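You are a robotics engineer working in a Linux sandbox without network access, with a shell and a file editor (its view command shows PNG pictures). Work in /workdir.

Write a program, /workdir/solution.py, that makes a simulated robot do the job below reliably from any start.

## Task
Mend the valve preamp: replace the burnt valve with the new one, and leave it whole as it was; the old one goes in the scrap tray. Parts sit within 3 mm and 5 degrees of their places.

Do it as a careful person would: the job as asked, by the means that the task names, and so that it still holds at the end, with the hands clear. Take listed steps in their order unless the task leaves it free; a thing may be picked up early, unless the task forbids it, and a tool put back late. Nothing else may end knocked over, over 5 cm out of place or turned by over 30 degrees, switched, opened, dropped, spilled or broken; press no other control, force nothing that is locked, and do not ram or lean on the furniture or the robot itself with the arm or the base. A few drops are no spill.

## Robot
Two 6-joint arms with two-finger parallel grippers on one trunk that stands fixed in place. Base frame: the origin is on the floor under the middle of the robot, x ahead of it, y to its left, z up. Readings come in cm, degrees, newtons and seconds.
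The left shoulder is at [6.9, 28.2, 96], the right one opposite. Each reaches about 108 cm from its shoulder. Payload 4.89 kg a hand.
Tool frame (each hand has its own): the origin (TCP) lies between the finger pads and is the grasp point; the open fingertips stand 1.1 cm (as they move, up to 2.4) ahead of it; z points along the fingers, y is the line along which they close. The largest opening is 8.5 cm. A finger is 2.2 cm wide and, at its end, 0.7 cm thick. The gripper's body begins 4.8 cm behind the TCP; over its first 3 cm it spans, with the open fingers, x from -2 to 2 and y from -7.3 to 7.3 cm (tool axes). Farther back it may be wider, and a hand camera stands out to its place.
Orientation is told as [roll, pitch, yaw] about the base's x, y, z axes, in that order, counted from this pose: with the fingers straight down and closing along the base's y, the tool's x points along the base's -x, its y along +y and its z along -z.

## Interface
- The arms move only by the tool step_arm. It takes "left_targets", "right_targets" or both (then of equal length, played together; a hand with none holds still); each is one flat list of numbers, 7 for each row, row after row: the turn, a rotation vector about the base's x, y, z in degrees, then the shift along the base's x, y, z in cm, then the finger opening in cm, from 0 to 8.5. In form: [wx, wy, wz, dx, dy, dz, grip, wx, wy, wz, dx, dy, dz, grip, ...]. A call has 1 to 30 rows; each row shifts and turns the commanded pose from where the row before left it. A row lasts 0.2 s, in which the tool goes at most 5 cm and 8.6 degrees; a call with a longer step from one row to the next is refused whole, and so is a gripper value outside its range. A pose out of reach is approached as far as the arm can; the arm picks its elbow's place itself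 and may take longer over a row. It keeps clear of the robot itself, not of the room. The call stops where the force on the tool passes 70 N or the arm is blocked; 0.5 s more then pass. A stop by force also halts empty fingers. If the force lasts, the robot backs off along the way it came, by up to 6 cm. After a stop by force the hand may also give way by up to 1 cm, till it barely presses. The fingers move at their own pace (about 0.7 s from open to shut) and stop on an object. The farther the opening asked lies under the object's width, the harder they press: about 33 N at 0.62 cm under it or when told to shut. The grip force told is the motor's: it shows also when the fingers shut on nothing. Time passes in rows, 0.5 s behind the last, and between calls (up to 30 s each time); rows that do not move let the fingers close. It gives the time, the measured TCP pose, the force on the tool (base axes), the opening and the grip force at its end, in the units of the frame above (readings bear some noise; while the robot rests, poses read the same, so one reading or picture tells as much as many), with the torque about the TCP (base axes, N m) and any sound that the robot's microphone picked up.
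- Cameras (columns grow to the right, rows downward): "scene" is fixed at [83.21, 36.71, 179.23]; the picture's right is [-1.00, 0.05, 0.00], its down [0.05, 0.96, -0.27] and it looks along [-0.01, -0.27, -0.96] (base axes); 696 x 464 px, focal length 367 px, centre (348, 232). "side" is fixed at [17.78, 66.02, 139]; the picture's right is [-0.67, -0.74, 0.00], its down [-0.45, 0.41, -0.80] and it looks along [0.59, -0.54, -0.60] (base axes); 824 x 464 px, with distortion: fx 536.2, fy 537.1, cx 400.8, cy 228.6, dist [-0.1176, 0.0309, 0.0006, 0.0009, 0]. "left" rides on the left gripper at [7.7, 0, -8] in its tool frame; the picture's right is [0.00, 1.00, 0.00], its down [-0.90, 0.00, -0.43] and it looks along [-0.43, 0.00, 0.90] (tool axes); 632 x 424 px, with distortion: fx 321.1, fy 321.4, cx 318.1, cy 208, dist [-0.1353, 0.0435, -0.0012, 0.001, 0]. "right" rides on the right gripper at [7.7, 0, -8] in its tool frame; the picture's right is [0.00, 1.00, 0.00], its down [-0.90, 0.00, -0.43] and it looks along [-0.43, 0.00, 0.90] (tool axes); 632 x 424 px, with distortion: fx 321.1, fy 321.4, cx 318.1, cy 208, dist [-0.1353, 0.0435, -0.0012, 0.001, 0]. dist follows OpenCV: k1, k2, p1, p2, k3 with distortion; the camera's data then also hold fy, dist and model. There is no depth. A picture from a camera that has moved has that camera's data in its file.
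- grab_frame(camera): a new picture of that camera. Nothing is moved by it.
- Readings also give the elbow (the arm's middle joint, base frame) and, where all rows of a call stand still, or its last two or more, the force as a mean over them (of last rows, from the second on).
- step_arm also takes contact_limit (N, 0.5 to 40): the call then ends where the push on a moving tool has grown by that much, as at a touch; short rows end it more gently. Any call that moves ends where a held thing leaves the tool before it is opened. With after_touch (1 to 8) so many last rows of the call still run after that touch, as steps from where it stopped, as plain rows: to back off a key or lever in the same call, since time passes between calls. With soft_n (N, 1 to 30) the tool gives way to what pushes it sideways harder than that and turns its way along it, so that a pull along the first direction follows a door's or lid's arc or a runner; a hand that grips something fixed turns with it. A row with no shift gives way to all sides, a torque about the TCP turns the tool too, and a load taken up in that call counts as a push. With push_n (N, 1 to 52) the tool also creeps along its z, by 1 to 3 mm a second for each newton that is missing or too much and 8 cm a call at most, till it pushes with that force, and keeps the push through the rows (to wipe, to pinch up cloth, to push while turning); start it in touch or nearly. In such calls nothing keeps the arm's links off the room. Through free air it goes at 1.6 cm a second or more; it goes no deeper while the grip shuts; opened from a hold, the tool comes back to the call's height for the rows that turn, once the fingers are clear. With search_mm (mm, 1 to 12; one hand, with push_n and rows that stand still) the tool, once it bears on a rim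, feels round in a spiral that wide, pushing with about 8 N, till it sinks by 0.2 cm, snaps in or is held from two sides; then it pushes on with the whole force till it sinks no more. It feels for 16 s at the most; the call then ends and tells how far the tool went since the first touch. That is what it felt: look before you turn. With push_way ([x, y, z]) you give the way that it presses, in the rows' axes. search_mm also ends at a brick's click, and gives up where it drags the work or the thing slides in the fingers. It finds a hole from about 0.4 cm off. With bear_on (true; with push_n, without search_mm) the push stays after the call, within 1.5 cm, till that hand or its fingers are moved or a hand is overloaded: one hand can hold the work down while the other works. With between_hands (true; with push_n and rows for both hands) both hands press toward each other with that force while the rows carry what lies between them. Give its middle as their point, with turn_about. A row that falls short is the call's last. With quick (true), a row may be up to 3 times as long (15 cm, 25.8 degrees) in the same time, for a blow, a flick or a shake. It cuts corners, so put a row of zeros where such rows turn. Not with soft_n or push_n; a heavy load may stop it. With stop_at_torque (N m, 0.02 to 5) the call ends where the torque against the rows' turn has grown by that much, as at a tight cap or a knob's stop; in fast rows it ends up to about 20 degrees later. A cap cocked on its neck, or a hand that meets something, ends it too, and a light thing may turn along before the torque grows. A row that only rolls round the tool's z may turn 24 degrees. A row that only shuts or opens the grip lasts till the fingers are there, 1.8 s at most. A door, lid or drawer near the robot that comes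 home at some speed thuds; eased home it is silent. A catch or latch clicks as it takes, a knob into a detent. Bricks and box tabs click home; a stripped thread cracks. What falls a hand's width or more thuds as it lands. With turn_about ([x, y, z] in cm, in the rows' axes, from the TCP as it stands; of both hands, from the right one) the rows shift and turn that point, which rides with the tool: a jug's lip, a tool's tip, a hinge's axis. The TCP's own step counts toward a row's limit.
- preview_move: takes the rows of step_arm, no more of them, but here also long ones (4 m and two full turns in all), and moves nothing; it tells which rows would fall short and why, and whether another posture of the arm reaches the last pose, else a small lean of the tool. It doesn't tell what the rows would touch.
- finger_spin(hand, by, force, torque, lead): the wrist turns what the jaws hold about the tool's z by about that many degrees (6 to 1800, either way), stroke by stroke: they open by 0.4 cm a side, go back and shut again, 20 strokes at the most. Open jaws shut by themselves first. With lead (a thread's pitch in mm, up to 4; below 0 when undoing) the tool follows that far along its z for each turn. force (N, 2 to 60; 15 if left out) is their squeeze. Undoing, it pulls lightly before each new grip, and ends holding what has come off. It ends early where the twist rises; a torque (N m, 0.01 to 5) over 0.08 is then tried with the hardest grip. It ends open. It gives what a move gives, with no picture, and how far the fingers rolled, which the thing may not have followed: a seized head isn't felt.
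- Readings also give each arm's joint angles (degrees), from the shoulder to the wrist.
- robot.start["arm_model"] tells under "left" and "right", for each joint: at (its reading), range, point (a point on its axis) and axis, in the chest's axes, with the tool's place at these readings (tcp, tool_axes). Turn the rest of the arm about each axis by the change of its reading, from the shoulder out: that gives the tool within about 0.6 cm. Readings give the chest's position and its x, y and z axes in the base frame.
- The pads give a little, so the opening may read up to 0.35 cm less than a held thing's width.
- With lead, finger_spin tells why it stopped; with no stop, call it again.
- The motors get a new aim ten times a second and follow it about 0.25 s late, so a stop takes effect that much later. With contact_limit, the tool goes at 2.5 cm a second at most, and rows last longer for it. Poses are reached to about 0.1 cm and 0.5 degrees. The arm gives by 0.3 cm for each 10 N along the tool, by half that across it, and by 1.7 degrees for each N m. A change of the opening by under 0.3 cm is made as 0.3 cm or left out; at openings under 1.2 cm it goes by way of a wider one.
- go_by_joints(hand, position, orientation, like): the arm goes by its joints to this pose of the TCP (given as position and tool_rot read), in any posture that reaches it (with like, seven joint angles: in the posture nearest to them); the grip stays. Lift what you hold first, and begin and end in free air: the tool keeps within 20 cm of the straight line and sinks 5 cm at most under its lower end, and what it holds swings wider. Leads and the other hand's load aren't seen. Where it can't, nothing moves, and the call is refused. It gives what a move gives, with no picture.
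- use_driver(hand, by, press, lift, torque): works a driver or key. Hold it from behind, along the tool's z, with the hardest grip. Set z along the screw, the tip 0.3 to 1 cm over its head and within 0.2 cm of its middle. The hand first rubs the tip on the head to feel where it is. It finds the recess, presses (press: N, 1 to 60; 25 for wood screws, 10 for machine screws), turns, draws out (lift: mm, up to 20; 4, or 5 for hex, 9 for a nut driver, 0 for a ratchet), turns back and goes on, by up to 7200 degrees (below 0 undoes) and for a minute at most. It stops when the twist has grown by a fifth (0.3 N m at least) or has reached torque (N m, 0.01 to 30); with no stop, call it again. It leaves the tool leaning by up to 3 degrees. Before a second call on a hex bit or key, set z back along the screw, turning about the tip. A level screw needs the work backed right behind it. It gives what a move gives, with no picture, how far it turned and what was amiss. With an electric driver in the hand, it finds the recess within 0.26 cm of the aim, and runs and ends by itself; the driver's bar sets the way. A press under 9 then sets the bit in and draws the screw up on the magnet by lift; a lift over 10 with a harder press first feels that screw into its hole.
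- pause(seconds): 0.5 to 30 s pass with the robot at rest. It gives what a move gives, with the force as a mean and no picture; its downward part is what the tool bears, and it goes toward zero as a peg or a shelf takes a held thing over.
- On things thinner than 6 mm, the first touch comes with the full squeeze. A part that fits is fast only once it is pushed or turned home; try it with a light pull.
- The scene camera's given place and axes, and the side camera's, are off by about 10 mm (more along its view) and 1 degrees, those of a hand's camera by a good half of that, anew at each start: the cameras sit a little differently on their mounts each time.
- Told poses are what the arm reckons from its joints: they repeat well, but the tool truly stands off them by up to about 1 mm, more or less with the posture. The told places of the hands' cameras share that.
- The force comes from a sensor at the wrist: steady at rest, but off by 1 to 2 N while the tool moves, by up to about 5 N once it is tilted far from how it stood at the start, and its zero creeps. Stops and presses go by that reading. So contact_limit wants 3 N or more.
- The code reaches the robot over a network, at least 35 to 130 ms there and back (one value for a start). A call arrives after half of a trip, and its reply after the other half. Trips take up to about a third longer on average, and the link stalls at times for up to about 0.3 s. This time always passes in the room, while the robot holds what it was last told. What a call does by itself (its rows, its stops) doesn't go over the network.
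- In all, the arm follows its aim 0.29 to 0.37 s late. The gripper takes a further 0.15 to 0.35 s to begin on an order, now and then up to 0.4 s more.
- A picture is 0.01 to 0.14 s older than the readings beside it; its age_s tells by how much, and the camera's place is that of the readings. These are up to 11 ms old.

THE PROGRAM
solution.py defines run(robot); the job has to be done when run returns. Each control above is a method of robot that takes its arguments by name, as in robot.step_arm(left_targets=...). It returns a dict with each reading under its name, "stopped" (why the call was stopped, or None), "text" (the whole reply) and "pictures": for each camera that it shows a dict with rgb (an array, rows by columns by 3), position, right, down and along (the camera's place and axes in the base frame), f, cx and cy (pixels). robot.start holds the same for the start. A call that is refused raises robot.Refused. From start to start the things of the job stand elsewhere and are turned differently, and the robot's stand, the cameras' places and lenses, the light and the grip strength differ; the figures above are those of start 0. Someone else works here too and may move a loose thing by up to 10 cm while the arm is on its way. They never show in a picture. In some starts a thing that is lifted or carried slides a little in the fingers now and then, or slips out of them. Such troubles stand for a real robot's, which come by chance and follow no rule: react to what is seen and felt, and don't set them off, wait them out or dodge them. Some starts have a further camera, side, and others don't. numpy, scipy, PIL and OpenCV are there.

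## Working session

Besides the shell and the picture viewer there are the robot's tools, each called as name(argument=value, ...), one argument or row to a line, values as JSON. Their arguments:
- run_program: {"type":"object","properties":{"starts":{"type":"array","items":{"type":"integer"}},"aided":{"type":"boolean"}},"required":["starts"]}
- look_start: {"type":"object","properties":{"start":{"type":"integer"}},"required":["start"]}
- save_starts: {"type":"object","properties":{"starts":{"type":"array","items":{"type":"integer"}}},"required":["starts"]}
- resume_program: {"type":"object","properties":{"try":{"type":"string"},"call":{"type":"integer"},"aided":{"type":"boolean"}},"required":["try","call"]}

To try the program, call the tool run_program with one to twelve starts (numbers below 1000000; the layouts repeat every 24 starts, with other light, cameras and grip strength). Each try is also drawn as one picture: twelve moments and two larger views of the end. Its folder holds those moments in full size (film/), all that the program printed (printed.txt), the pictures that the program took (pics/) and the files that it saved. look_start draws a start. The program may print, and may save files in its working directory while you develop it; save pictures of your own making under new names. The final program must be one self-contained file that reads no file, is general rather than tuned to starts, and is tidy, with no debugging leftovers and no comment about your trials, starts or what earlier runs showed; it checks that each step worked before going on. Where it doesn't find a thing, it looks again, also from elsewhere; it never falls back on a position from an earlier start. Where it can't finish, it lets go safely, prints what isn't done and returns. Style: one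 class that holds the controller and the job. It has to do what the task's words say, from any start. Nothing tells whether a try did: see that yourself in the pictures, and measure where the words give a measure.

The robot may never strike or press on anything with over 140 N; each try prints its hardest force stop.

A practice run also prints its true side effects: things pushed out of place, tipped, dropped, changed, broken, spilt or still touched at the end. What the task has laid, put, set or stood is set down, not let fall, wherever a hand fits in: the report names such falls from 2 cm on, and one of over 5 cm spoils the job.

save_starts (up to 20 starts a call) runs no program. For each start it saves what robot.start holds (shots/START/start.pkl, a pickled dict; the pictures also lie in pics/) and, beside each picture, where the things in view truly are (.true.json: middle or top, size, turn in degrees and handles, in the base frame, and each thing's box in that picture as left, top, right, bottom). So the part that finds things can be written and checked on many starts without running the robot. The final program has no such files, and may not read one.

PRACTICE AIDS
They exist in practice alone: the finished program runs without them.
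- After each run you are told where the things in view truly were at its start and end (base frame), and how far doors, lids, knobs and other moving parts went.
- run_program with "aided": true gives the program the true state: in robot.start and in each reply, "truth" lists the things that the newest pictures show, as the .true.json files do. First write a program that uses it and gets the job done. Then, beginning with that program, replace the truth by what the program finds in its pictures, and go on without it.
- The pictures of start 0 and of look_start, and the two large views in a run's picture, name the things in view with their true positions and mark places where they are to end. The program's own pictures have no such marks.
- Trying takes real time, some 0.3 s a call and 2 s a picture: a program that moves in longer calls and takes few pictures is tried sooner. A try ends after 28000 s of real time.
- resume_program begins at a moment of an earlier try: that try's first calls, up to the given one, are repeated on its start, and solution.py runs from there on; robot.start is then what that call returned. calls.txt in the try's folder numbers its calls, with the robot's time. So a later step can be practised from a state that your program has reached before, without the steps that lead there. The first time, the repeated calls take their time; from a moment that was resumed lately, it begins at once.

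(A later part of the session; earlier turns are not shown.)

```bash
cd /workdir && cat src/25_fit.py src/30_survey.py src/35_map.py
```

```text
    # ------------------------------------------------------------------ matching outlines

    def uncovered(self, view):
        """The pixels that the camera's own fingers and palm leave free."""
        free = np.zeros(view.rgb.shape[:2], np.uint8)
        free[3:-3, 3:-3] = 1
        if view.tool is not None:
            tip, pad = self.fingertip(view.opening), view.opening / 2
            for side, block in product((-1, 1), (((-1.1, 1.1), (pad, pad + 1.4), (tip, tip - 4)),
                                                 ((-2, 2.1), (pad - 0.1, pad + 3.4), (tip - 3.9, tip - 6.5)),
                                                 ((-2, 2.1), (0, pad + 1), (-4.6, -7)))):
                corners = carry(view.tool, np.array(list(product(*block))) * (1, side, 1))
                cv2.fillConvexPoly(free, cv2.convexHull(self.project(view, corners).round().astype(np.int32)), 0)
        return cv2.erode(free, np.ones((3, 3))).astype(np.float32)

    def in_sight(self, view, points, solids=()):
        seen = self.sample(self.uncovered(view), self.project(view, points)) > 0.99
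        for solid in solids:
            seen[seen] = ~hides(solid, points[seen], self.eye(view)[:3, 3])
        return seen

    @staticmethod
    def tones(rgb):
        """Brightness and hue on a scale where grain is even; a change of hue counts for more."""
        root = np.sqrt(rgb + 4)
        grey = root.mean(axis=-1, keepdims=True)
        return np.concatenate([grey, 1.7 * (root - grey)], axis=-1)

    def edge_field(self, view, blur):
        """For each pixel the direction of its edge, as a vector of twice the angle and a length up to one."""
        tone = cv2.GaussianBlur(self.tones(view.rgb), (0, 0), 0.9) * np.float32([1, 0.6, 0.6, 0.6])
        dx, dy = (cv2.Sobel(tone, -1, *order) / 8 for order in ((1, 0), (0, 1)))
        field = np.dstack([np.sum(dx * dx - dy * dy, axis=-1), np.sum(2 * dx * dy, axis=-1)])
        field *= (self.uncovered(view) / (np.sum(dx * dx + dy * dy, axis=-1) + 0.05))[..., None]
        return cv2.GaussianBlur(field, (0, 0), blur)

    def scores(self, views, part, poses, slack):
        """How well the part's outline runs along the pictures' edges at each pose, give or take slack cm."""
        total, count = np.zeros(len(poses)), np.zeros(len(poses))
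        for view in views:
            eye, middles = self.eye(view), carry(poses, [part.size[2] / 2 * Z])[:, 0]
            seen = np.flatnonzero(self.in_sight(view, middles))
            if len(seen) == 0:
                continue
            outline = outline_at(part, poses[seen[len(seen) // 2]], eye).T.astype(np.float32)
            points, along = outline[:3] + outline[9:] * outline[6:9], outline[3:6]
            scale = view.focal[0] / np.median(np.linalg.norm(middles[seen] - eye[:3, 3], axis=1))
            field = self.edge_field(view, max(0.5, slack * scale))
            for chunk in np.array_split(seen, 1 + len(seen) // 800):
                local = np.linalg.inv(eye) @ (facing(poses[chunk], eye[:3, 3]) if part.round else poses[chunk])
                axes, origin = (local[:, :3, i].astype(np.float32).swapaxes(0, 1) for i in (slice(3), slice(3, 4)))
                (x, y, z), (u, v, w) = axes @ points + origin, axes @ along
                x, y = x / z, y / z
                u, v, spread = u - x * w, v - y * w, np.minimum(x * x + y * y, 4)
                spread = 1 + spread * (float(view.dist[0]) + float(view.dist[1]) * spread)
                columns, rows = (float(f) * spread * at + float(c) for f, at, c in zip(view.focal, (x, y), view.middle))
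                found = cv2.remap(field, columns, rows, cv2.INTER_LINEAR)
                total[chunk] += np.mean((found[..., 0] * (v * v - u * u) - found[..., 1] * 2 * u * v)
                                        / (u * u + v * v + 1e-6), axis=1)
            count[seen] += 1
        return total / np.maximum(count, len(views) / 2)

    def contour(self, view, outline, pose):
        """Where an outline's points lie for this camera, and their directions."""
        points = carry(pose, outline[:, :3])
        along, outward = outline[:, 3:6] @ pose[:3, :3].T, outline[:, 6:9] @ pose[:3, :3].T
        across = unit(np.cross(along, points - self.eye(view)[:3, 3]))
        across *= np.where(np.sum(across * outward, axis=1) < 0, -1, 1)[:, None]
        return points + outline[:, 9:] * across, along

    def contour_of(self, view, thing, pose):
        eye = self.eye(view)
        return self.contour(view, outline_at(thing, pose, eye), facing(pose, eye[:3, 3]) if thing.round else pose)

    def best_slide(self, view, pixels, normal, slide):
        """The shift in the picture that lays most of an outline on edges."""
        tone = cv2.GaussianBlur(self.tones(view.rgb), (0, 0), 1.2)
        shifts = self.ground((0, 0), slide, max(1.0, slide / 20), 0)[..., :2].reshape(-1, 1, 2)
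        change = self.sample(tone, pixels + shifts + 1.5 * normal) - self.sample(tone, pixels + shifts - 1.5 * normal)
        return shifts[np.argmax(np.minimum(np.linalg.norm(change, axis=-1), 1.0).sum(axis=1))]

    def match_edges(self, view, points, along, slide, reach):
        """For each point: the nearest strong edge across its line, that line's normal, the edge's weight."""
        pixels = self.project(view, points)
        ahead = unit(self.project(view, points + 0.01 * along) - pixels)
        normal = ahead[:, ::-1] * (1, -1)
        if slide:
            pixels = pixels + self.best_slide(view, pixels, normal, slide)
        steps = np.arange(-reach - 1, reach + 1.01, 0.5)
        comb = (pixels[:, None, None] + steps[:, None, None] * normal[:, None, None]
                + np.arange(-2, 3)[:, None] * ahead[:, None, None])
        tone = self.tones(self.sample(view.rgb, comb).mean(axis=2))
        strength, steps = np.linalg.norm(tone[:, 2:] - tone[:, :-2], axis=-1), steps[1:-1]
        peaks = (strength[:, 1:-1] >= strength[:, :-2]) & (strength[:, 1:-1] >= strength[:, 2:])
        merit = peaks * np.sqrt(strength[:, 1:-1]) * np.exp(-0.5 * (steps[1:-1] / (0.8 * reach)) ** 2)
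        best, row = np.argmax(merit, axis=1) + 1, np.arange(len(points))
        before, at, after = (strength[row, best + i] for i in (-1, 0, 1))
        offset = steps[best] + 0.25 * (after - before) / np.maximum(2 * at - before - after, 1e-6)
        weight = np.clip((at - 0.12) / 0.5, 0, 1) * peaks.any(axis=1)
        return pixels + np.clip(offset, -reach, reach)[:, None] * normal, normal, weight

    def fit(self, views, thing, pose, free, rounds, solids=(), fingers=(), axes=np.eye(3)):
        """Move a thing till its outline lies on edges in the views; with matched fingers, the cameras too.

        free tells how far it may be off along and about the axes. Each round tells how many pixels
        the whole outline may slide, and how far each point then looks for its edge.
        Gives the pose and the share of the outline that found an edge."""
        free, pivot = np.asarray(free, float), frame(carry(pose, thing.size[2] / 2 * Z), axes)
        loose, within, change, share = np.flatnonzero(free), np.linalg.inv(pivot) @ pose, np.zeros(6), 0.0
        cameras = HANDS if fingers else ()
        for slide, reach in rounds:
            matches = list(fingers)
            for view in views:
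                points, along = self.contour_of(view, thing, pose)
                seen = self.in_sight(view, points, solids)
                if seen.any():
                    matches.append((view, True, carry(np.linalg.inv(pose), points[seen]),
                                    *self.match_edges(view, points[seen], along[seen], slide, reach)))
            if not matches:
                return pose, 0.0

            def misfit(values):
                change[loose] = values[:len(loose)]
                self.mount.update(zip(cameras, values[len(loose):].reshape(-1, 6).copy()))
                moved = nudged(pivot, change) @ within
                return np.concatenate(
                    [weight * np.sum((self.project(view, carry(moved, at) if moves else at) - found) * normal, axis=1)
                     for view, moves, at, found, normal, weight in matches]
                    + [0.3 * change[loose] / free[loose]] + [0.3 * self.mount[camera] for camera in cameras])

            guess = np.concatenate([change[loose]] + [self.mount[camera] for camera in cameras])
            result = least_squares(misfit, guess, loss="cauchy", f_scale=0.15 + 0.15 * reach + 0.1 * slide, max_nfev=15)
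            weights = np.concatenate([match[-1] for match in matches])
            errors = np.abs(misfit(result.x)[:len(weights)])
            share = np.mean((weights > 0.3) & (errors < weights))
            pose = nudged(pivot, change) @ within
        return pose, share

    # ------------------------------------------------------------------ the survey

    def survey(self):
        """Look at the preamp and the desk round it from several sides with each hand."""
        for hand in HANDS:
            out = unit((self.amp[:3, 3] - self.arms[hand].base) * (1, 1, 0))
            aside = np.cross(out, Z) * self.arms[hand].sense
            middle = carry(self.amp, (0, 0, DECK[2]))
            for shift, sight, spin in ((6 * aside - 3 * out, 0.9 * out, 0), (3 * aside, 0.3 * out + 0.4 * aside, -80),
                                       (8 * aside + 3 * out, 0.3 * out, 0), (6 * aside, 0.2 * out - 0.4 * aside, 80),
                                       (5 * aside, 0 * out, 160), (24 * aside + 2 * out, -0.1 * aside, 80),
                                       (24 * aside - 2 * out, 0.3 * out + 0.2 * aside, 0)):
                self.views.append(self.look(hand, middle + shift, 36, sight - Z, spin=spin * self.arms[hand].sense))

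    def finger_outline(self, opening):
        """The light side faces of both fingers, in the tool frame."""
        tip, pad = self.fingertip(opening), opening / 2
        lines = [((0.1, -0.5), (0.1, -3.4), (-1, 0), 0.38), ((0.62, -0.5), (0.62, -3.4), (1, 0), 0.38),
                 ((0.2, -0.27), (0.52, -0.27), (0, 1), 0.08), ((0.2, -3.69), (0.52, -3.69), (0, -1), 0.08)]
        return np.vstack([edge(*((1.1, side * (pad + y), tip + z) for y, z in ends), (0, side * out, ahead), step=step)
                          for side in (-1, 1) for *ends, (out, ahead), step in lines])

    def centre_camera(self, hand):
        """Shift a hand's camera on its mount till it sees the fingers' faces lighter than what is round them."""
        views, ticks = [view for view in self.views if view.camera == hand], np.arange(-2.4, 2.45, 0.08)
        first, outline = views[0], self.finger_outline(views[0].opening)[::2]
        grey = np.log(np.median([view.rgb for view in views], axis=0).mean(axis=-1) + 8)
        grey, scores = cv2.GaussianBlur(grey, (0, 0), 1.2), []
        shifts = np.stack(np.meshgrid(ticks, ticks, ticks), -1).reshape(len(ticks), -1, 1, 3)
        sides = [carry(first.tool, outline[:, :3] + by * outline[:, 6:9]) for by in (-0.08, 0.08)]
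        for layer in shifts @ first.told[:3, :3].T:
            inside, outside = (self.sample(grey, self.project(first, side - layer, first.told)) for side in sides)
            scores.append(np.clip(inside - outside, -0.3, 0.3).sum(axis=1))
        self.mount[hand] = np.append(shifts.reshape(-1, 3)[np.argmax(scores)], np.zeros(3))

    def match_fingers(self):
        """The fingers' edges in the survey, as fit takes them."""
        contours = [(view, *self.contour(view, self.finger_outline(view.opening), view.tool)) for view in self.views]
        return [(view, False, points, *self.match_edges(view, points, along, 0, 4)) for view, points, along in contours]

    def calibrate(self):
        """Measure the preamp's pose, and how the hands' cameras sit, from its edges and the fingers'."""
        sharp = SimpleNamespace(outline=preamp_outline(SOCKETS), size=DECK, round=False)
        rough = SimpleNamespace(outline=np.vstack([sharp.outline, rectangle(SOCKETS[1] + CAGE[2] * Z, CAGE)]),
                                size=DECK, round=False)
        for hand in HANDS:
            self.centre_camera(hand)
        for thing, rounds in ((rough, ((56, 6), (24, 5), (10, 4))), (sharp, ((4, 3), (0, 2), (0, 1.5)))):
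            hiding = preamp_solids(self.amp) + [box(self.amp @ frame(SOCKETS[1]), CAGE - (0, 0, 1.3))]
            self.amp, share = self.fit(self.views, thing, self.amp, (2, 2, 1, 0, 0, 3), rounds, hiding,
                                       self.match_fingers())
        self.desk = self.amp[2, 3]
        return share

    def find_preamp(self):
        """Spot the preamp in the scene camera's picture, then measure it with the hands' cameras."""
        view = self.view_of("scene", self.robot.start["pictures"]["scene"])
        for _ in range(3):
            self.amp, self.views = self.spot_preamp(view)[1], []
            self.survey()
            if self.calibrate() > 0.8 or self.calibrate() > 0.6:
                self.fixed = preamp_solids(self.amp)
                self.give_seat(self.cage, SOCKETS[1])
                return
            self.mount = {camera: np.zeros(6) for camera in self.mount}
            self.desk = USUAL_DESK_HEIGHT
            for hand in HANDS:
                self.stand_aside(hand)
            view = self.snap("scene")
        raise RuntimeError("the preamp was not found")

    def give_seat(self, part, place):
        part.seat, part.seated = frame(place), True
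        part.pose = self.amp @ part.seat

    def find_burnt(self):
        """The burnt valve shows a brown top through its shield, the sound ones a silver top."""
        tops = carry(self.amp, SOCKETS + (VALVE_SEAT + 5.7) * Z)
        spots = tops[:, None] + np.vstack([arc(0 * Z, radius, 16)[:, :3] for radius in (0.15, 0.3, 0.45)])
        brown = np.zeros(len(SOCKETS))
        for distance in (28, 22, 34):
            view = self.look(self.nearer(tops[1]), tops[1], distance)
            red, _, blue = np.moveaxis(self.sample(view.rgb, self.project(view, spots)), -1, 0)
            brown += np.median(np.log((red + 6) / (blue + 6)), axis=1)
            if np.diff(np.sort(brown))[-1] > 0.2:
                self.socket = int(np.argmax(brown))
                self.fixed = preamp_solids(self.amp, self.socket)
                self.give_seat(self.shield, SOCKETS[self.socket])
                self.give_seat(self.burnt, SOCKETS[self.socket] + VALVE_SEAT * Z)
                self.new.seat = self.burnt.seat
                return
        raise RuntimeError("no valve looks burnt")

    def nearer(self, point):
        if self.hold is not None:
            return self.hold.hand
        return min(HANDS, key=lambda hand: np.linalg.norm(self.arms[hand].base - point))

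    # ------------------------------------------------------------------ the map of the desk

    def tint(self, view):
        """For each pixel, how far its brightness and its hue are from those of the desk's top."""
        logs = np.log(cv2.medianBlur(cv2.GaussianBlur(view.rgb, (0, 0), 0.8), 5) + 6)
        around = self.ground(self.amp[:3, 3], 45, 0.7, self.desk).reshape(-1, 3)
        around = around[self.in_sight(view, around, self.solids())]
        if self.map is None:
            around = around[np.argsort(distance_to(box(self.amp, DECK), around))[:1500]]
        else:
            around = around[self.look_up(self.map.bare, around) > 0.99]
        change = logs - np.median(self.sample(logs, self.project(view, np.vstack([around, self.amp[:3, 3]]))), axis=0)
        grey = change.mean(axis=-1)
        return np.dstack([grey, np.linalg.norm(change - grey[..., None], axis=-1)])

    def look_up(self, layer, points):
        return self.sample(layer, (points[..., 1::-1] - self.map.cells[0, 0, 1::-1]) / MAP_STEP)

    def bare_desk(self, views, cells, known):
        """The cells at which the views see the desk's top bare, in patches that reach to known cells."""
        sightings, votes = np.zeros((2,) + known.shape)
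        for view in views:
            seen = self.in_sight(view, cells, self.solids())
            grey, hue = self.sample(self.tint(view), self.project(view, cells[seen])).T
            sightings += seen
            votes[seen] += (hue < 0.055) & (grey < 0.4) & (grey > -0.55)
        bare = ndimage.binary_opening(votes >= np.maximum(0.55 * sightings, 2), np.ones((5, 5)))
        labels = ndimage.label(bare)[0]
        sizes = np.bincount(labels.ravel()) * MAP_STEP ** 2
        return bare & np.isin(labels, labels[known & (sizes[labels] > 40)])

    def draw_map(self):
        """Mark where the survey saw the desk's top bare, and carve out what may stand on the rest."""
        self.map = None
        cells = self.ground(self.amp[:3, 3], MAP_REACH, MAP_STEP, self.desk)
        from_preamp = distance_to(box(self.amp, DECK), cells)
        bare = self.bare_desk(self.views, cells, from_preamp < 6)
        if not bare.any():
            raise RuntimeError("the desk's top cannot be made out")
        back = cells @ self.amp[:3, 0]
        counts, bins = np.histogram(back[bare], np.arange(back.min(), back.max(), 0.6))
        ledge = back - bins[np.argmax(counts > 0.4 * counts.max())]
        self.map = SimpleNamespace(cells=cells, ledge=ledge, bare=np.float32(bare & (ledge > 0.5)),
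                                   through=np.zeros((len(MAP_LEVELS) - 1,) + bare.shape, bool),
                                   empty=(ledge < 0.5) | (from_preamp < 0.8))
        self.carve(self.views)

    def extend_map(self, views):
        grid = self.map
        grid.bare[self.bare_desk(views, grid.cells, grid.bare > 0) & (grid.ledge > 0.5)] = 1
        self.carve(views)

    def carve(self, views):
        """Clear the space through which the views see the desk's top."""
        grid = self.map
        top = cv2.dilate(grid.bare, np.ones((13, 13)))
        for view in views:
            grey, hue = np.moveaxis(self.tint(view), -1, 0)
            other = np.float32((hue > 0.11) | (grey > 0.5) | (grey < -0.9))
            other = cv2.morphologyEx(other, cv2.MORPH_OPEN, np.ones((2, 2)))
            clear = 1 - cv2.morphologyEx(other, cv2.MORPH_CLOSE, np.ones((7, 7)))
            eye = self.eye(view)[:3, 3]
            for through, level in zip(grid.through, MAP_LEVELS):
                doubtful = ~through & ~grid.empty
                points = grid.cells[doubtful] + level * Z
                behind = eye + (points - eye) * (eye[2] - self.desk) / max(eye[2] - self.desk - level, 0.1)
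                seen = self.sample(clear, self.project(view, points)) * self.look_up(top, behind) > 0.5
                seen[seen] = self.in_sight(view, behind[seen], self.solids())
                through[doubtful] = seen
        height = np.append(0, MAP_LEVELS[1:])[np.cumprod(~grid.through, axis=0).sum(axis=0)] * ~grid.empty
        grid.height = np.maximum(height, TALLEST * ndimage.binary_closing(height > 15, np.ones((15, 15))))
        self.update_map()

    def update_map(self):
        """Leave the parts to their own shapes, and tell for each level how far off the nearest thing is."""
        grid = self.map
        for part in self.parts:
            if part.pose is not None:
                apart = distance_to(self.shape(part), grid.cells + (self.middle(part)[2] - self.desk) * Z)
                grid.empty |= (apart < (0.25 if part.round else 0.7)) | (apart < 1.3) & (grid.height < 1.3)
        grid.height = grid.height * ~grid.empty
        steps = [cv2.distanceTransform(np.uint8(grid.height < level), cv2.DIST_L2, 5) for level in MAP_LEVELS[1:]]
        grid.apart = MAP_STEP * (np.clip(steps, 0.5, 200) - 0.5)

    def clutter_distance(self, points):
        """Distance of points from what the map shows; before there is one, from all that might be."""
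        high = points[..., 2] - self.desk
        if self.map is None:
            return high - TALLEST
        gap = np.full(high.shape, np.inf)
        for apart, level in zip(self.map.apart, MAP_LEVELS[1:]):
            gap = np.minimum(gap, np.hypot(self.look_up(apart, points), np.maximum(high - level, 0)))
        return gap
```

```bash
cd /workdir && cat src/40_find.py src/50_plan.py
```

```text
    # ------------------------------------------------------------------ finding the parts

    def support(self, spots):
        """Spots on the desk, raised to the deck or the tray's floor where these lie over them."""
        level = np.where(distance_to(box(self.amp, DECK), spots + Z) < 0, DECK[2], 0.0)
        if self.tray.pose is not None:
            level[distance_to(self.shape(self.tray), spots + Z) < 0] = TRAY_FLOOR
        return spots + level[..., None] * Z

    @staticmethod
    def resting(part, spots, headings, tilt=0, about=Y):
        """Poses of a part that stands, leans or lies with its middle over each spot, turned each way."""
        axes = turn(Z, np.asarray(headings, float)) @ turn(about, tilt)
        foot = np.abs(turn(about, tilt)[2]) @ part.size / 2 * Z - part.size[2] / 2 * axes[..., 2]
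        return frame(spots[:, None] + foot, axes).reshape(-1, 4, 4)

    @staticmethod
    def middle(part, pose=None):
        pose = part.pose if pose is None else pose
        return pose[..., :3, 3] + part.size[2] / 2 * pose[..., :3, 2]

    def sharpen(self, views, part, pose, spans, step, twist, axes=np.eye(3)):
        """The best pose, and its score, on a grid that spans so far along and about the axes."""
        sizes = [step] * 3 + [twist] * 3
        ticks = [size * np.arange(-(span // size), span // size + 1) for span, size in zip(spans, sizes)]
        changes, pivot = np.array(list(product(*ticks))), frame(self.middle(part, pose), axes)
        moves = frame(changes[:, :3], Rotation.from_rotvec(changes[:, 3:], degrees=True).as_matrix())
        poses = pivot @ moves @ np.linalg.inv(pivot) @ pose
        scores = self.scores(views, part, poses, 0.4 * step)
        return poses[np.argmax(scores)], scores.max()

    def candidates(self, views, part, poses, count):
        """The likeliest few of the poses, each at a place of its own and made more exact."""
        scores, found = self.scores(views, part, poses, 0.2), []
        for _ in range(count):
            best = poses[np.argmax(scores)]
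            scores[np.linalg.norm(self.middle(part, poses) - self.middle(part, best), axis=1) < 2] = -1
            found.append(self.sharpen(views, part, best, (0.5, 0.5, 0, 0, 0, 9), 0.15, 3))
        return sorted(found, key=lambda entry: -entry[1])

    def red_patch(self, views):
        """The tray's likely pose: it is the widest red patch on the desk."""
        cells = self.map.cells[::2, ::2]
        seen = np.array([self.in_sight(view, cells + Z) for view in views])
        red, green, _ = np.moveaxis([self.sample(view.rgb, self.project(view, cells + Z)) for view in views], -1, 0)
        share = np.sum(seen * (red > 1.8 * green + 10), axis=0) / np.maximum(seen.sum(axis=0), len(views) / 3)
        share = ndimage.uniform_filter(share, 15)
        spots = self.ground(cells[np.unravel_index(np.argmax(share), share.shape)], 2.5, 0.5, self.desk)
        poses = self.resting(self.tray, spots.reshape(-1, 3), range(0, 180, 6))
        return self.candidates(views, self.tray, poses, 1)

    def pale_bars(self, views):
        """Poses at which a valve may lie: where the views show a pale bar with a bright end on the desk."""
        cells = self.map.cells + VALVE[0] / 2 * Z
        sightings, pale = np.zeros((2,) + cells.shape[:2], np.float32)
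        for view in views:
            seen = self.in_sight(view, cells, self.solids([self.new]))
            grey, hue = self.sample(self.tint(view), self.project(view, cells[seen])).T
            sightings += seen
            pale[seen] += np.clip(grey / 0.8, 0, 1) * np.clip(2.4 - 10 * hue, 0, 1)
        pale /= np.maximum(sightings, 1)
        patch, headings, scores = self.ground((0, 0), 4.5, MAP_STEP, 0), range(0, 360, 10), []
        for way in headings:
            along, across, _ = np.moveaxis(patch @ turn(Z, way), -1, 0)
            apart = np.hypot(np.maximum(np.abs(along) - 2, 0), across)
            areas = (np.hypot(along - 1.9, across) < 0.8, (np.abs(across) < 0.55) & (np.abs(along + 1) < 1.8),
                     np.abs(apart - 1.7) < 0.4)
            end, body, around = (cv2.filter2D(pale, -1, area / area.sum()) for area in areas)
            scores.append(np.minimum(end - 1.5 * around, 2.5 * (body - around)) + 0.5 * (end - 1.5 * around))
        best = np.max(scores, axis=0) * (ndimage.uniform_filter(self.map.bare, 27) > 0.2)
        best -= 0.05 * np.maximum(distance_to(box(self.amp, DECK), cells) - 18, 0)
        best -= sum(0.3 * (ndimage.maximum_filter(self.map.height, size) > 13) for size in (17, 27))
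        found = []
        for _ in range(5):
            cell = np.unravel_index(np.argmax(best), best.shape)
            way = headings[np.argmax(scores, axis=0)[cell]]
            pose = self.resting(self.new, self.map.cells[cell][None], [way], 90)[0]
            pose, score = self.sharpen(views, self.new, pose, (0.65, 0.65, 0, 0, 0, 16), 0.15, 4)
            found.append((pose, best[cell] + 2 * score))
            best[np.linalg.norm(cells - cells[cell], axis=-1) < 4] = -1
        return sorted(found, key=lambda entry: -entry[1])[:3]

    def outlines_near(self, views, part, reach):
        """Likely poses of a part that has fallen or been moved: at its seat, or in free room near where it last was."""
        spots = self.support(self.ground(self.middle(part, part.last), reach, 0.5, self.desk).reshape(-1, 3))
        spots, found = spots[self.gaps(spots + 1.1 * Z) > 0.2], self.candidates(views, part, part.last[None], 1)
        if part.round:
            manners = (0, [0]), (90, range(0, 360, 15))
        else:
            ways = heading(part.last[:3, 1]) - 90 + np.arange(-60, 61, 6)
            manners = [(0, ways)] + [(tilt, ways[5:-5]) for tilt in (48, -48, 70, -70, 90, -90)]
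        core = np.unique(list(product((-1, 1), repeat=3)) * np.maximum(part.size / 2 - 1.45, 0), axis=0)
        core = core + part.size[2] / 2 * Z
        for tilt, ways in manners:
            poses = [self.resting(part, spots, [way], tilt) for way in ways]
            poses = np.concatenate([at[self.gaps(carry(at, core)).min(axis=1) > 0.2] for at in poses])
            found += self.candidates(views, part, poses, 1 + part.round) if len(poses) else []
        if part.seat is not None:
            found += self.candidates(views, part, shifted(self.amp @ part.seat, np.outer(np.arange(0, 2, 0.15), Z)), 1)
        return sorted(found, key=lambda entry: -entry[1])[:4]

    def guesses(self, views, part, reach):
        found = self.red_patch(views) if part is self.tray else self.pale_bars(views) if part is self.new else []
        if part.last is not None and part is not self.tray:
            near = self.outlines_near(views, part, reach)
            found = near[:1] + found[:2] + near[1:]
        return [pose for pose, _ in found]

    def measure(self, views, part, pose):
        """A part's pose from close views, its score, and whether it rests askew."""
        hiding, rounds = self.solids([part]), ((0, 4), (0, 2.5), (0, 2))
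        swing = 8 if not part.round else 180 if is_lying(pose) else 0
        pose, _ = self.sharpen(views, part, pose, (1.5, 1.5, 0, 0, 0, swing), 0.375, 8)
        free, _ = self.sharpen(views, part, shifted(pose, 0.4 * Z), (0.4, 0.4, 0.61, 12, 12, 6), 0.2, 6)
        leeway = 0.5, 0.5, 0.5, 8, 8, 0 if part.round else 8
        free, _ = self.fit(views, part, free, leeway, rounds, hiding, axes=free[:3, :3])
        lying, middle = part.round and is_lying(free), self.middle(part, free)
        spot = self.support(np.array([[*middle[:2], self.desk]]))
        level = self.resting(part, spot, [heading(free[:3, 2 if lying else 0])], 90 * lying)[0]
        differs = angle_between(level[:3, 2], free[:3, 2]) > 7 or abs(self.middle(part, level)[2] - middle[2]) > 0.5
        if differs:
            level, _ = self.sharpen(views, part, level, (0.81, 0.81, 0, 0, 0, 0), 0.2, 6)
        level, _ = self.fit(views, part, level, (0.5, 0.5, 0, 0, 0, 8 * bool(swing)), rounds, hiding)
        scores = [self.scores(views, part, at[None], 0.08)[0] for at in (free, level)]
        askew = differs and scores[0] > scores[1] + CLEARLY_BETTER
        return free if askew else level, max(scores), askew

    def examine(self, part, guesses):
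        """Look closely, from two sides, at each guessed pose till the part is found; whether it was."""
        while guesses:
            part.pose = guesses[0]
            middle = self.middle(part)
            hand = self.nearer(middle)
            way = part.pose[:3, 2] if is_lying(part.pose) else np.cross(middle - self.arms[hand].base, Z)
            way, distance = 0.45 * unit(way * (1, 1, 0)), 11 + part.size.max()
            try:
                views = [self.look(hand, middle, distance, way - Z, part=part)]
                views.append(self.look(hand, middle, distance, -way - Z, part=part, unlike=views[0]))
            finally:
                part.pose = None
            here = np.linalg.norm(self.middle(part, np.array(guesses)) - middle, axis=1) < 3.5
            pose, score, askew = max((self.measure(views, part, guess) for guess in compress(guesses, here)),
                                     key=lambda entry: entry[1])
            if score > part.match:
                part.pose, part.askew = pose, askew
                self.views += views
                self.extend_map(views)
                return True
            guesses = list(compress(guesses, ~here))
        return False

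    def find(self, part):
        """Find a part: in the survey if it was never seen, else round its last place, and then farther afield."""
        part.pose, part.seated = None, False
        if part.last is None and self.examine(part, self.guesses(self.views, part, 0)):
            return
        for hand in HANDS:
            self.follow(hand, self.climb(hand, self.tool(hand), self.desk + TALLEST)[:0:-3][::-1])
        middle = self.amp[:3, 3] if part.last is None else np.array([*self.middle(part, part.last)[:2], self.desk + 3])
        for reach, distance in ((12, 29), (16, 34), (24, 42)):
            self.search_way = turn(Z, 70) @ self.search_way
            views = [self.look(self.nearer(middle), middle, distance, side * self.search_way - Z)
                     for side in (0.35, 0, -0.35)]
            self.extend_map(views)
            if self.examine(part, self.guesses(views, part, reach)):
                return
        raise RuntimeError(f"the {part.name} was not found")

    def confirm(self, part, view):
        """Check in one more picture that a part is still at its pose, and take up a small difference."""
        shown = self.in_sight(view, self.contour_of(view, part, part.pose)[0]).mean()
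        if shown < 0.3 or self.hidden(part, view.told[None, :3, 3], -0.2)[0] > 0.35:
            return
        swing = 6 * (not part.round or is_lying(part.pose))
        pose, score = self.sharpen([view], part, part.pose, (0.5, 0.5, 0, 0, 0, swing), 0.12, 2)
        # Rings and bars repeat, so a part still matches fairly well when it has been pushed along its length.
        if part is self.cage:
            _, pushed = self.sharpen([view], part, pose, (0.25, 10, 0, 0, 0, 0), 0.12, 2, pose[:3, :3])
            score *= pushed < score + CLEARLY_BETTER
        else:
            moved, pushed = self.sharpen([view], part, part.pose, (1.5, 1.5, 0, 0, 0, swing), 0.12, 2)
            if pushed > score + CLEARLY_BETTER:
                pose, score = moved, pushed
        if score < min(shown, 0.85) * part.match:
            self.failed.append(view.tool)
            part.last, part.pose = part.pose, None
            raise RuntimeError(f"the {part.name} is not where it was")
        part.pose = self.fit([view], part, pose, (0.3, 0.3, 0, 0, 0, swing), ((0, 3), (0, 2)), self.solids([part]))[0]

    # ------------------------------------------------------------------ choosing grasps and places

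    def grips(self, part):
        """Ways to hold a part, cheapest first: the tool's pose in its frame, the width held, the opening before."""
        radius, length, ways = part.size[0] / 2, part.size[2], []
        for tilt, side in product((0, 10, 20, 30, 45, 60, 70, 80, 90, 100, 110, 120, 135), (1, -1)):
            if not part.round and tilt > 30 or tilt == 0 and side < 0:
                continue
            # On a round part the pads reach past its axis as far as the desk allows when it lies, or a little less.
            sine, cosine = np.sin(np.radians(tilt)), abs(np.cos(np.radians(tilt)))
            offsets = (0, 1.6) if not part.round else (0, 0.7, -0.7, 1.4, -1.4, -2.0) if tilt >= 60 else (0,)
            for spin, offset, short in product((0,) if part.round else (90, 270), offsets,
                                               (0, 0.25, 0.5) if 45 < tilt < 135 else (0,)):
                depth = (radius - 0.25 - short - 1.1 * cosine) / sine if part.round and tilt >= 30 else 0.0
                axes = turn(Z, spin) @ turn(Y, side * tilt) @ TOOL_DOWN
                point = (length / 2 + offset) * Z + (depth - self.fingertip(2 * radius)) * axes[:, 2]
                ways.append((frame(point, axes), 2 * radius, abs(offset) + 4 * short + tilt / 200))
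        for side, offset, short in product((1, -1), (0, 0.6, -0.6), (0, 0.35)) if part.lies else ():
            point = (radius - 0.25 - short - self.fingertip(length), offset, length / 2)
            ways.append((frame(point, np.stack([side * Y, side * Z, X], -1)), length, 6 + abs(offset) + 2 * short))
        # A cage that has tipped over is held between its top and its foot, to be stood on one end.
        for side, roll, tilt in () if part.round else product((90, -90), (90, -90), (30, -30, 45, -45)):
            axes = turn(Y, side) @ turn(Z, roll) @ turn(Y, tilt) @ TOOL_DOWN
            point = np.sign(side) * radius * X + length / 2 * Z + (1.9 - self.fingertip(length)) * axes[:, 2]
            ways.append((frame(point, axes), length, 6.0))
        grips = [SimpleNamespace(part=part, pose=pose, width=width, opening=min(width + play, OPEN),
                                 cost=cost + extra + 2.5 * self.end_on(part, pose))
                 for pose, width, cost in ways for play, extra in ((1.6, 0.0), (0.8, 1.6))]
        return sorted(grips, key=lambda grip: grip.cost)

    @staticmethod
    def end_on(part, pose):
        """Whether the hand's camera would see no more than the dome of a valve that is held so."""
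        return part.lies and angle_between((pose @ CAMERA)[:3, 3] - part.size[2] / 2 * Z, Z) < 30

    @staticmethod
    def spins(part, poses):
        """For each pose of a part, all that are the same to it."""
        if not part.round:
            return poses[:, None]
        return facing(poses, poses[:, :3, 3] + (0.01, 0, 1))[:, None] @ frame(axes=turn(Z, np.arange(0, 360, 7.5)))

    def tool_poses(self, hand, grip, poses, rise):
        """For each pose of a part, the tool poses that hold it so, and how awkward it is to rise from each."""
        tools = self.spins(grip.part, poses) @ grip.pose
        tilt, slope = angle_between(tools[..., :3, 2], -Z), np.abs(angle_between(tools[..., :3, 1], Z) - 90)
        usable = (tilt < 80) & (slope < (25 if grip.part.round else 50))
        costs = np.where(usable, (tilt / 45) ** 2 + slope / 8, np.inf)
        joints, room = self.joints_for(hand, tools[usable])
        room = np.minimum(room, self.joints_for(hand, shifted(tools[usable], rise * Z))[1])
        costs[usable] += np.where(room > 0, np.maximum(15 - room, 0) / 10 + np.abs(joints[:, 5]) / 400, np.inf)
        for failed in self.failed:
            costs += 3 * (np.abs(tools - failed)[..., :2, :].max(axis=(-2, -1)) < 0.6)
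        return tools, costs

    def tightness(self, hand, grip, tools):
        """The cost of how near the hand comes to other things, open or shut, at each tool pose."""
        gap = np.minimum(*(self.clearance(hand, tools, at, [grip.part]) for at in (grip.opening, grip.width)))
        return np.where(gap > 0.15, np.interp(gap, (0.15, 0.45, 1), (3.5, 1.1, 0)), np.inf)

    def easiest(self, hand, grip, poses, costs, rise, like=None):
        """The cost, and the tool pose, of the easiest way to hold the part at one of the poses.

        With like, a tool pose that was chosen before, that one is kept if it still serves."""
        tools, awkward = self.tool_poses(hand, grip, poses, rise)
        tools, costs = tools.reshape(-1, 4, 4), np.ravel(awkward + np.asarray(costs)[:, None])
        if like is not None:
            costs += 10 * np.abs(tools - like).max(axis=(1, 2))
        order = np.argsort(costs)[:min(240, np.isfinite(costs).sum())]
        for first in range(0, len(order), 60):
            batch = order[first:first + 60]
            total = costs[batch] + self.tightness(hand, grip, tools[batch])
            if np.isfinite(total.min()):
                return total.min(), tools[batch[np.argmin(total)]]
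        return np.inf, None

    def choose_grip(self, part, places, rise):
        """The hand and grip that take the part most easily from where it is to one of its places, or None."""
        best, least, (goals, costs) = None, np.inf, places(part)
        for grip, hand in product(self.grips(part), HANDS):
            if grip.cost + np.min(costs) > least:
                break
            cost, take = self.easiest(hand, grip, part.pose[None], [grip.cost], max(HOVER, part.lift))
            if cost + np.min(costs) < least:
                cost += self.easiest(hand, grip, goals, costs, rise)[0]
                if cost < least:
                    best, least = SimpleNamespace(**vars(grip), hand=hand, take=take, effort=cost), cost
        return best

    def seating_costs(self, part, poses):
        """How hard it would be to take a lying part from each of the poses straight to its seat."""
        least = np.full(len(poses), 10.0)
        for grip, hand in product([grip for grip in self.grips(part) if 0.14 < grip.cost < 0.33], HANDS):
            tools, costs = self.tool_poses(hand, grip, poses, HOVER)
            tools, costs = tools[np.arange(len(poses)), np.argmin(costs, axis=1)], costs.min(axis=1)
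            costs += grip.cost + self.easiest(hand, grip, *self.seat_place(part), part.lift)[0]
            better = costs < least
            least[better] = np.minimum(least[better], costs[better] + self.tightness(hand, grip, tools[better]))
        return least

    def parking(self, part):
        """Poses on bare desk, clear of the work and of the desk's edge, at which a part can be put by; and their costs.

        A valve or a fallen shield is laid, a tipped cage stood on end, so that it can go from there to its seat."""
        cells, pose = self.map.cells, part.last if part.pose is None else part.pose
        lying = part.lies or is_lying(pose) and (part.round or abs(pose[2, 1]) < 0.7)
        attitudes = [(90 * lying, Y)] if part.round or not lying else [(90, X), (-90, X)]
        inland = MAP_STEP * cv2.distanceTransform(np.uint8(self.map.bare), cv2.DIST_L2, 5)
        room = np.float32(self.gaps(cells + Z, [part]))
        crowding = np.maximum(4 - inland, 0) + np.maximum(7 - room, 0) * 0.4
        crowding += 0.8 * np.maximum(part.size[2] - self.map.ledge, 0)
        for other in (self.new, self.tray):
            if other is not part and other.pose is not None and not other.seated:
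                nearness = np.maximum(12 - distance_to(self.shape(other), cells + Z), 0)
                crowding += nearness * (0.3 if other.round else 0.1)
        crowding += 0.06 * np.linalg.norm(cells - carry(self.amp, (-12, 0, 0)), axis=-1)
        crowding = np.float32(np.where((inland > 1.9) & (room > 3.2), crowding, 1000))
        step = 7 if lying else 3
        spots = cells[::step, ::step][crowding[::step, ::step] < 1000]
        ways = heading(self.amp[:3, 0]) + np.arange(0, 360, 20 if lying else 360 if part.round else 15)
        poses = np.concatenate([self.resting(part, spots, ways, *attitude) for attitude in attitudes])
        balls = self.body(part)
        costs = self.look_up(crowding, carry(poses, balls if lying else balls[balls[:, 2] < 1.1])).max(axis=1)
        order = np.argsort(costs)[:min(1500 if lying else 500, np.sum(costs < 100))]
        if len(order) == 0:
            raise RuntimeError(f"there is no room on the desk for the {part.name}")
        poses, costs = poses[order], costs[order] - costs.min()
        return poses, costs + self.seating_costs(part, poses) if lying else costs

    def tray_places(self, part):
        """Poses in which a valve lies in the tray, and their costs."""
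        spots = carry(self.tray.pose, self.ground((0, 0), 1.2, 1.2, TRAY_FLOOR).reshape(-1, 3))
        poses = self.resting(part, spots, heading(self.tray.pose[:3, 0]) + np.arange(0, 360, 15), 90)
        ends = carry(np.linalg.inv(self.tray.pose) @ poses, self.body(part))[..., :2]
        margin = (TRAY[:2] / 2 - np.abs(ends)).min(axis=(1, 2))
        return poses[margin > 2.2], 0.5 * (3.5 - margin[margin > 2.2])

    def seat_place(self, part):
        return (self.amp @ part.seat)[None], np.zeros(1)
```

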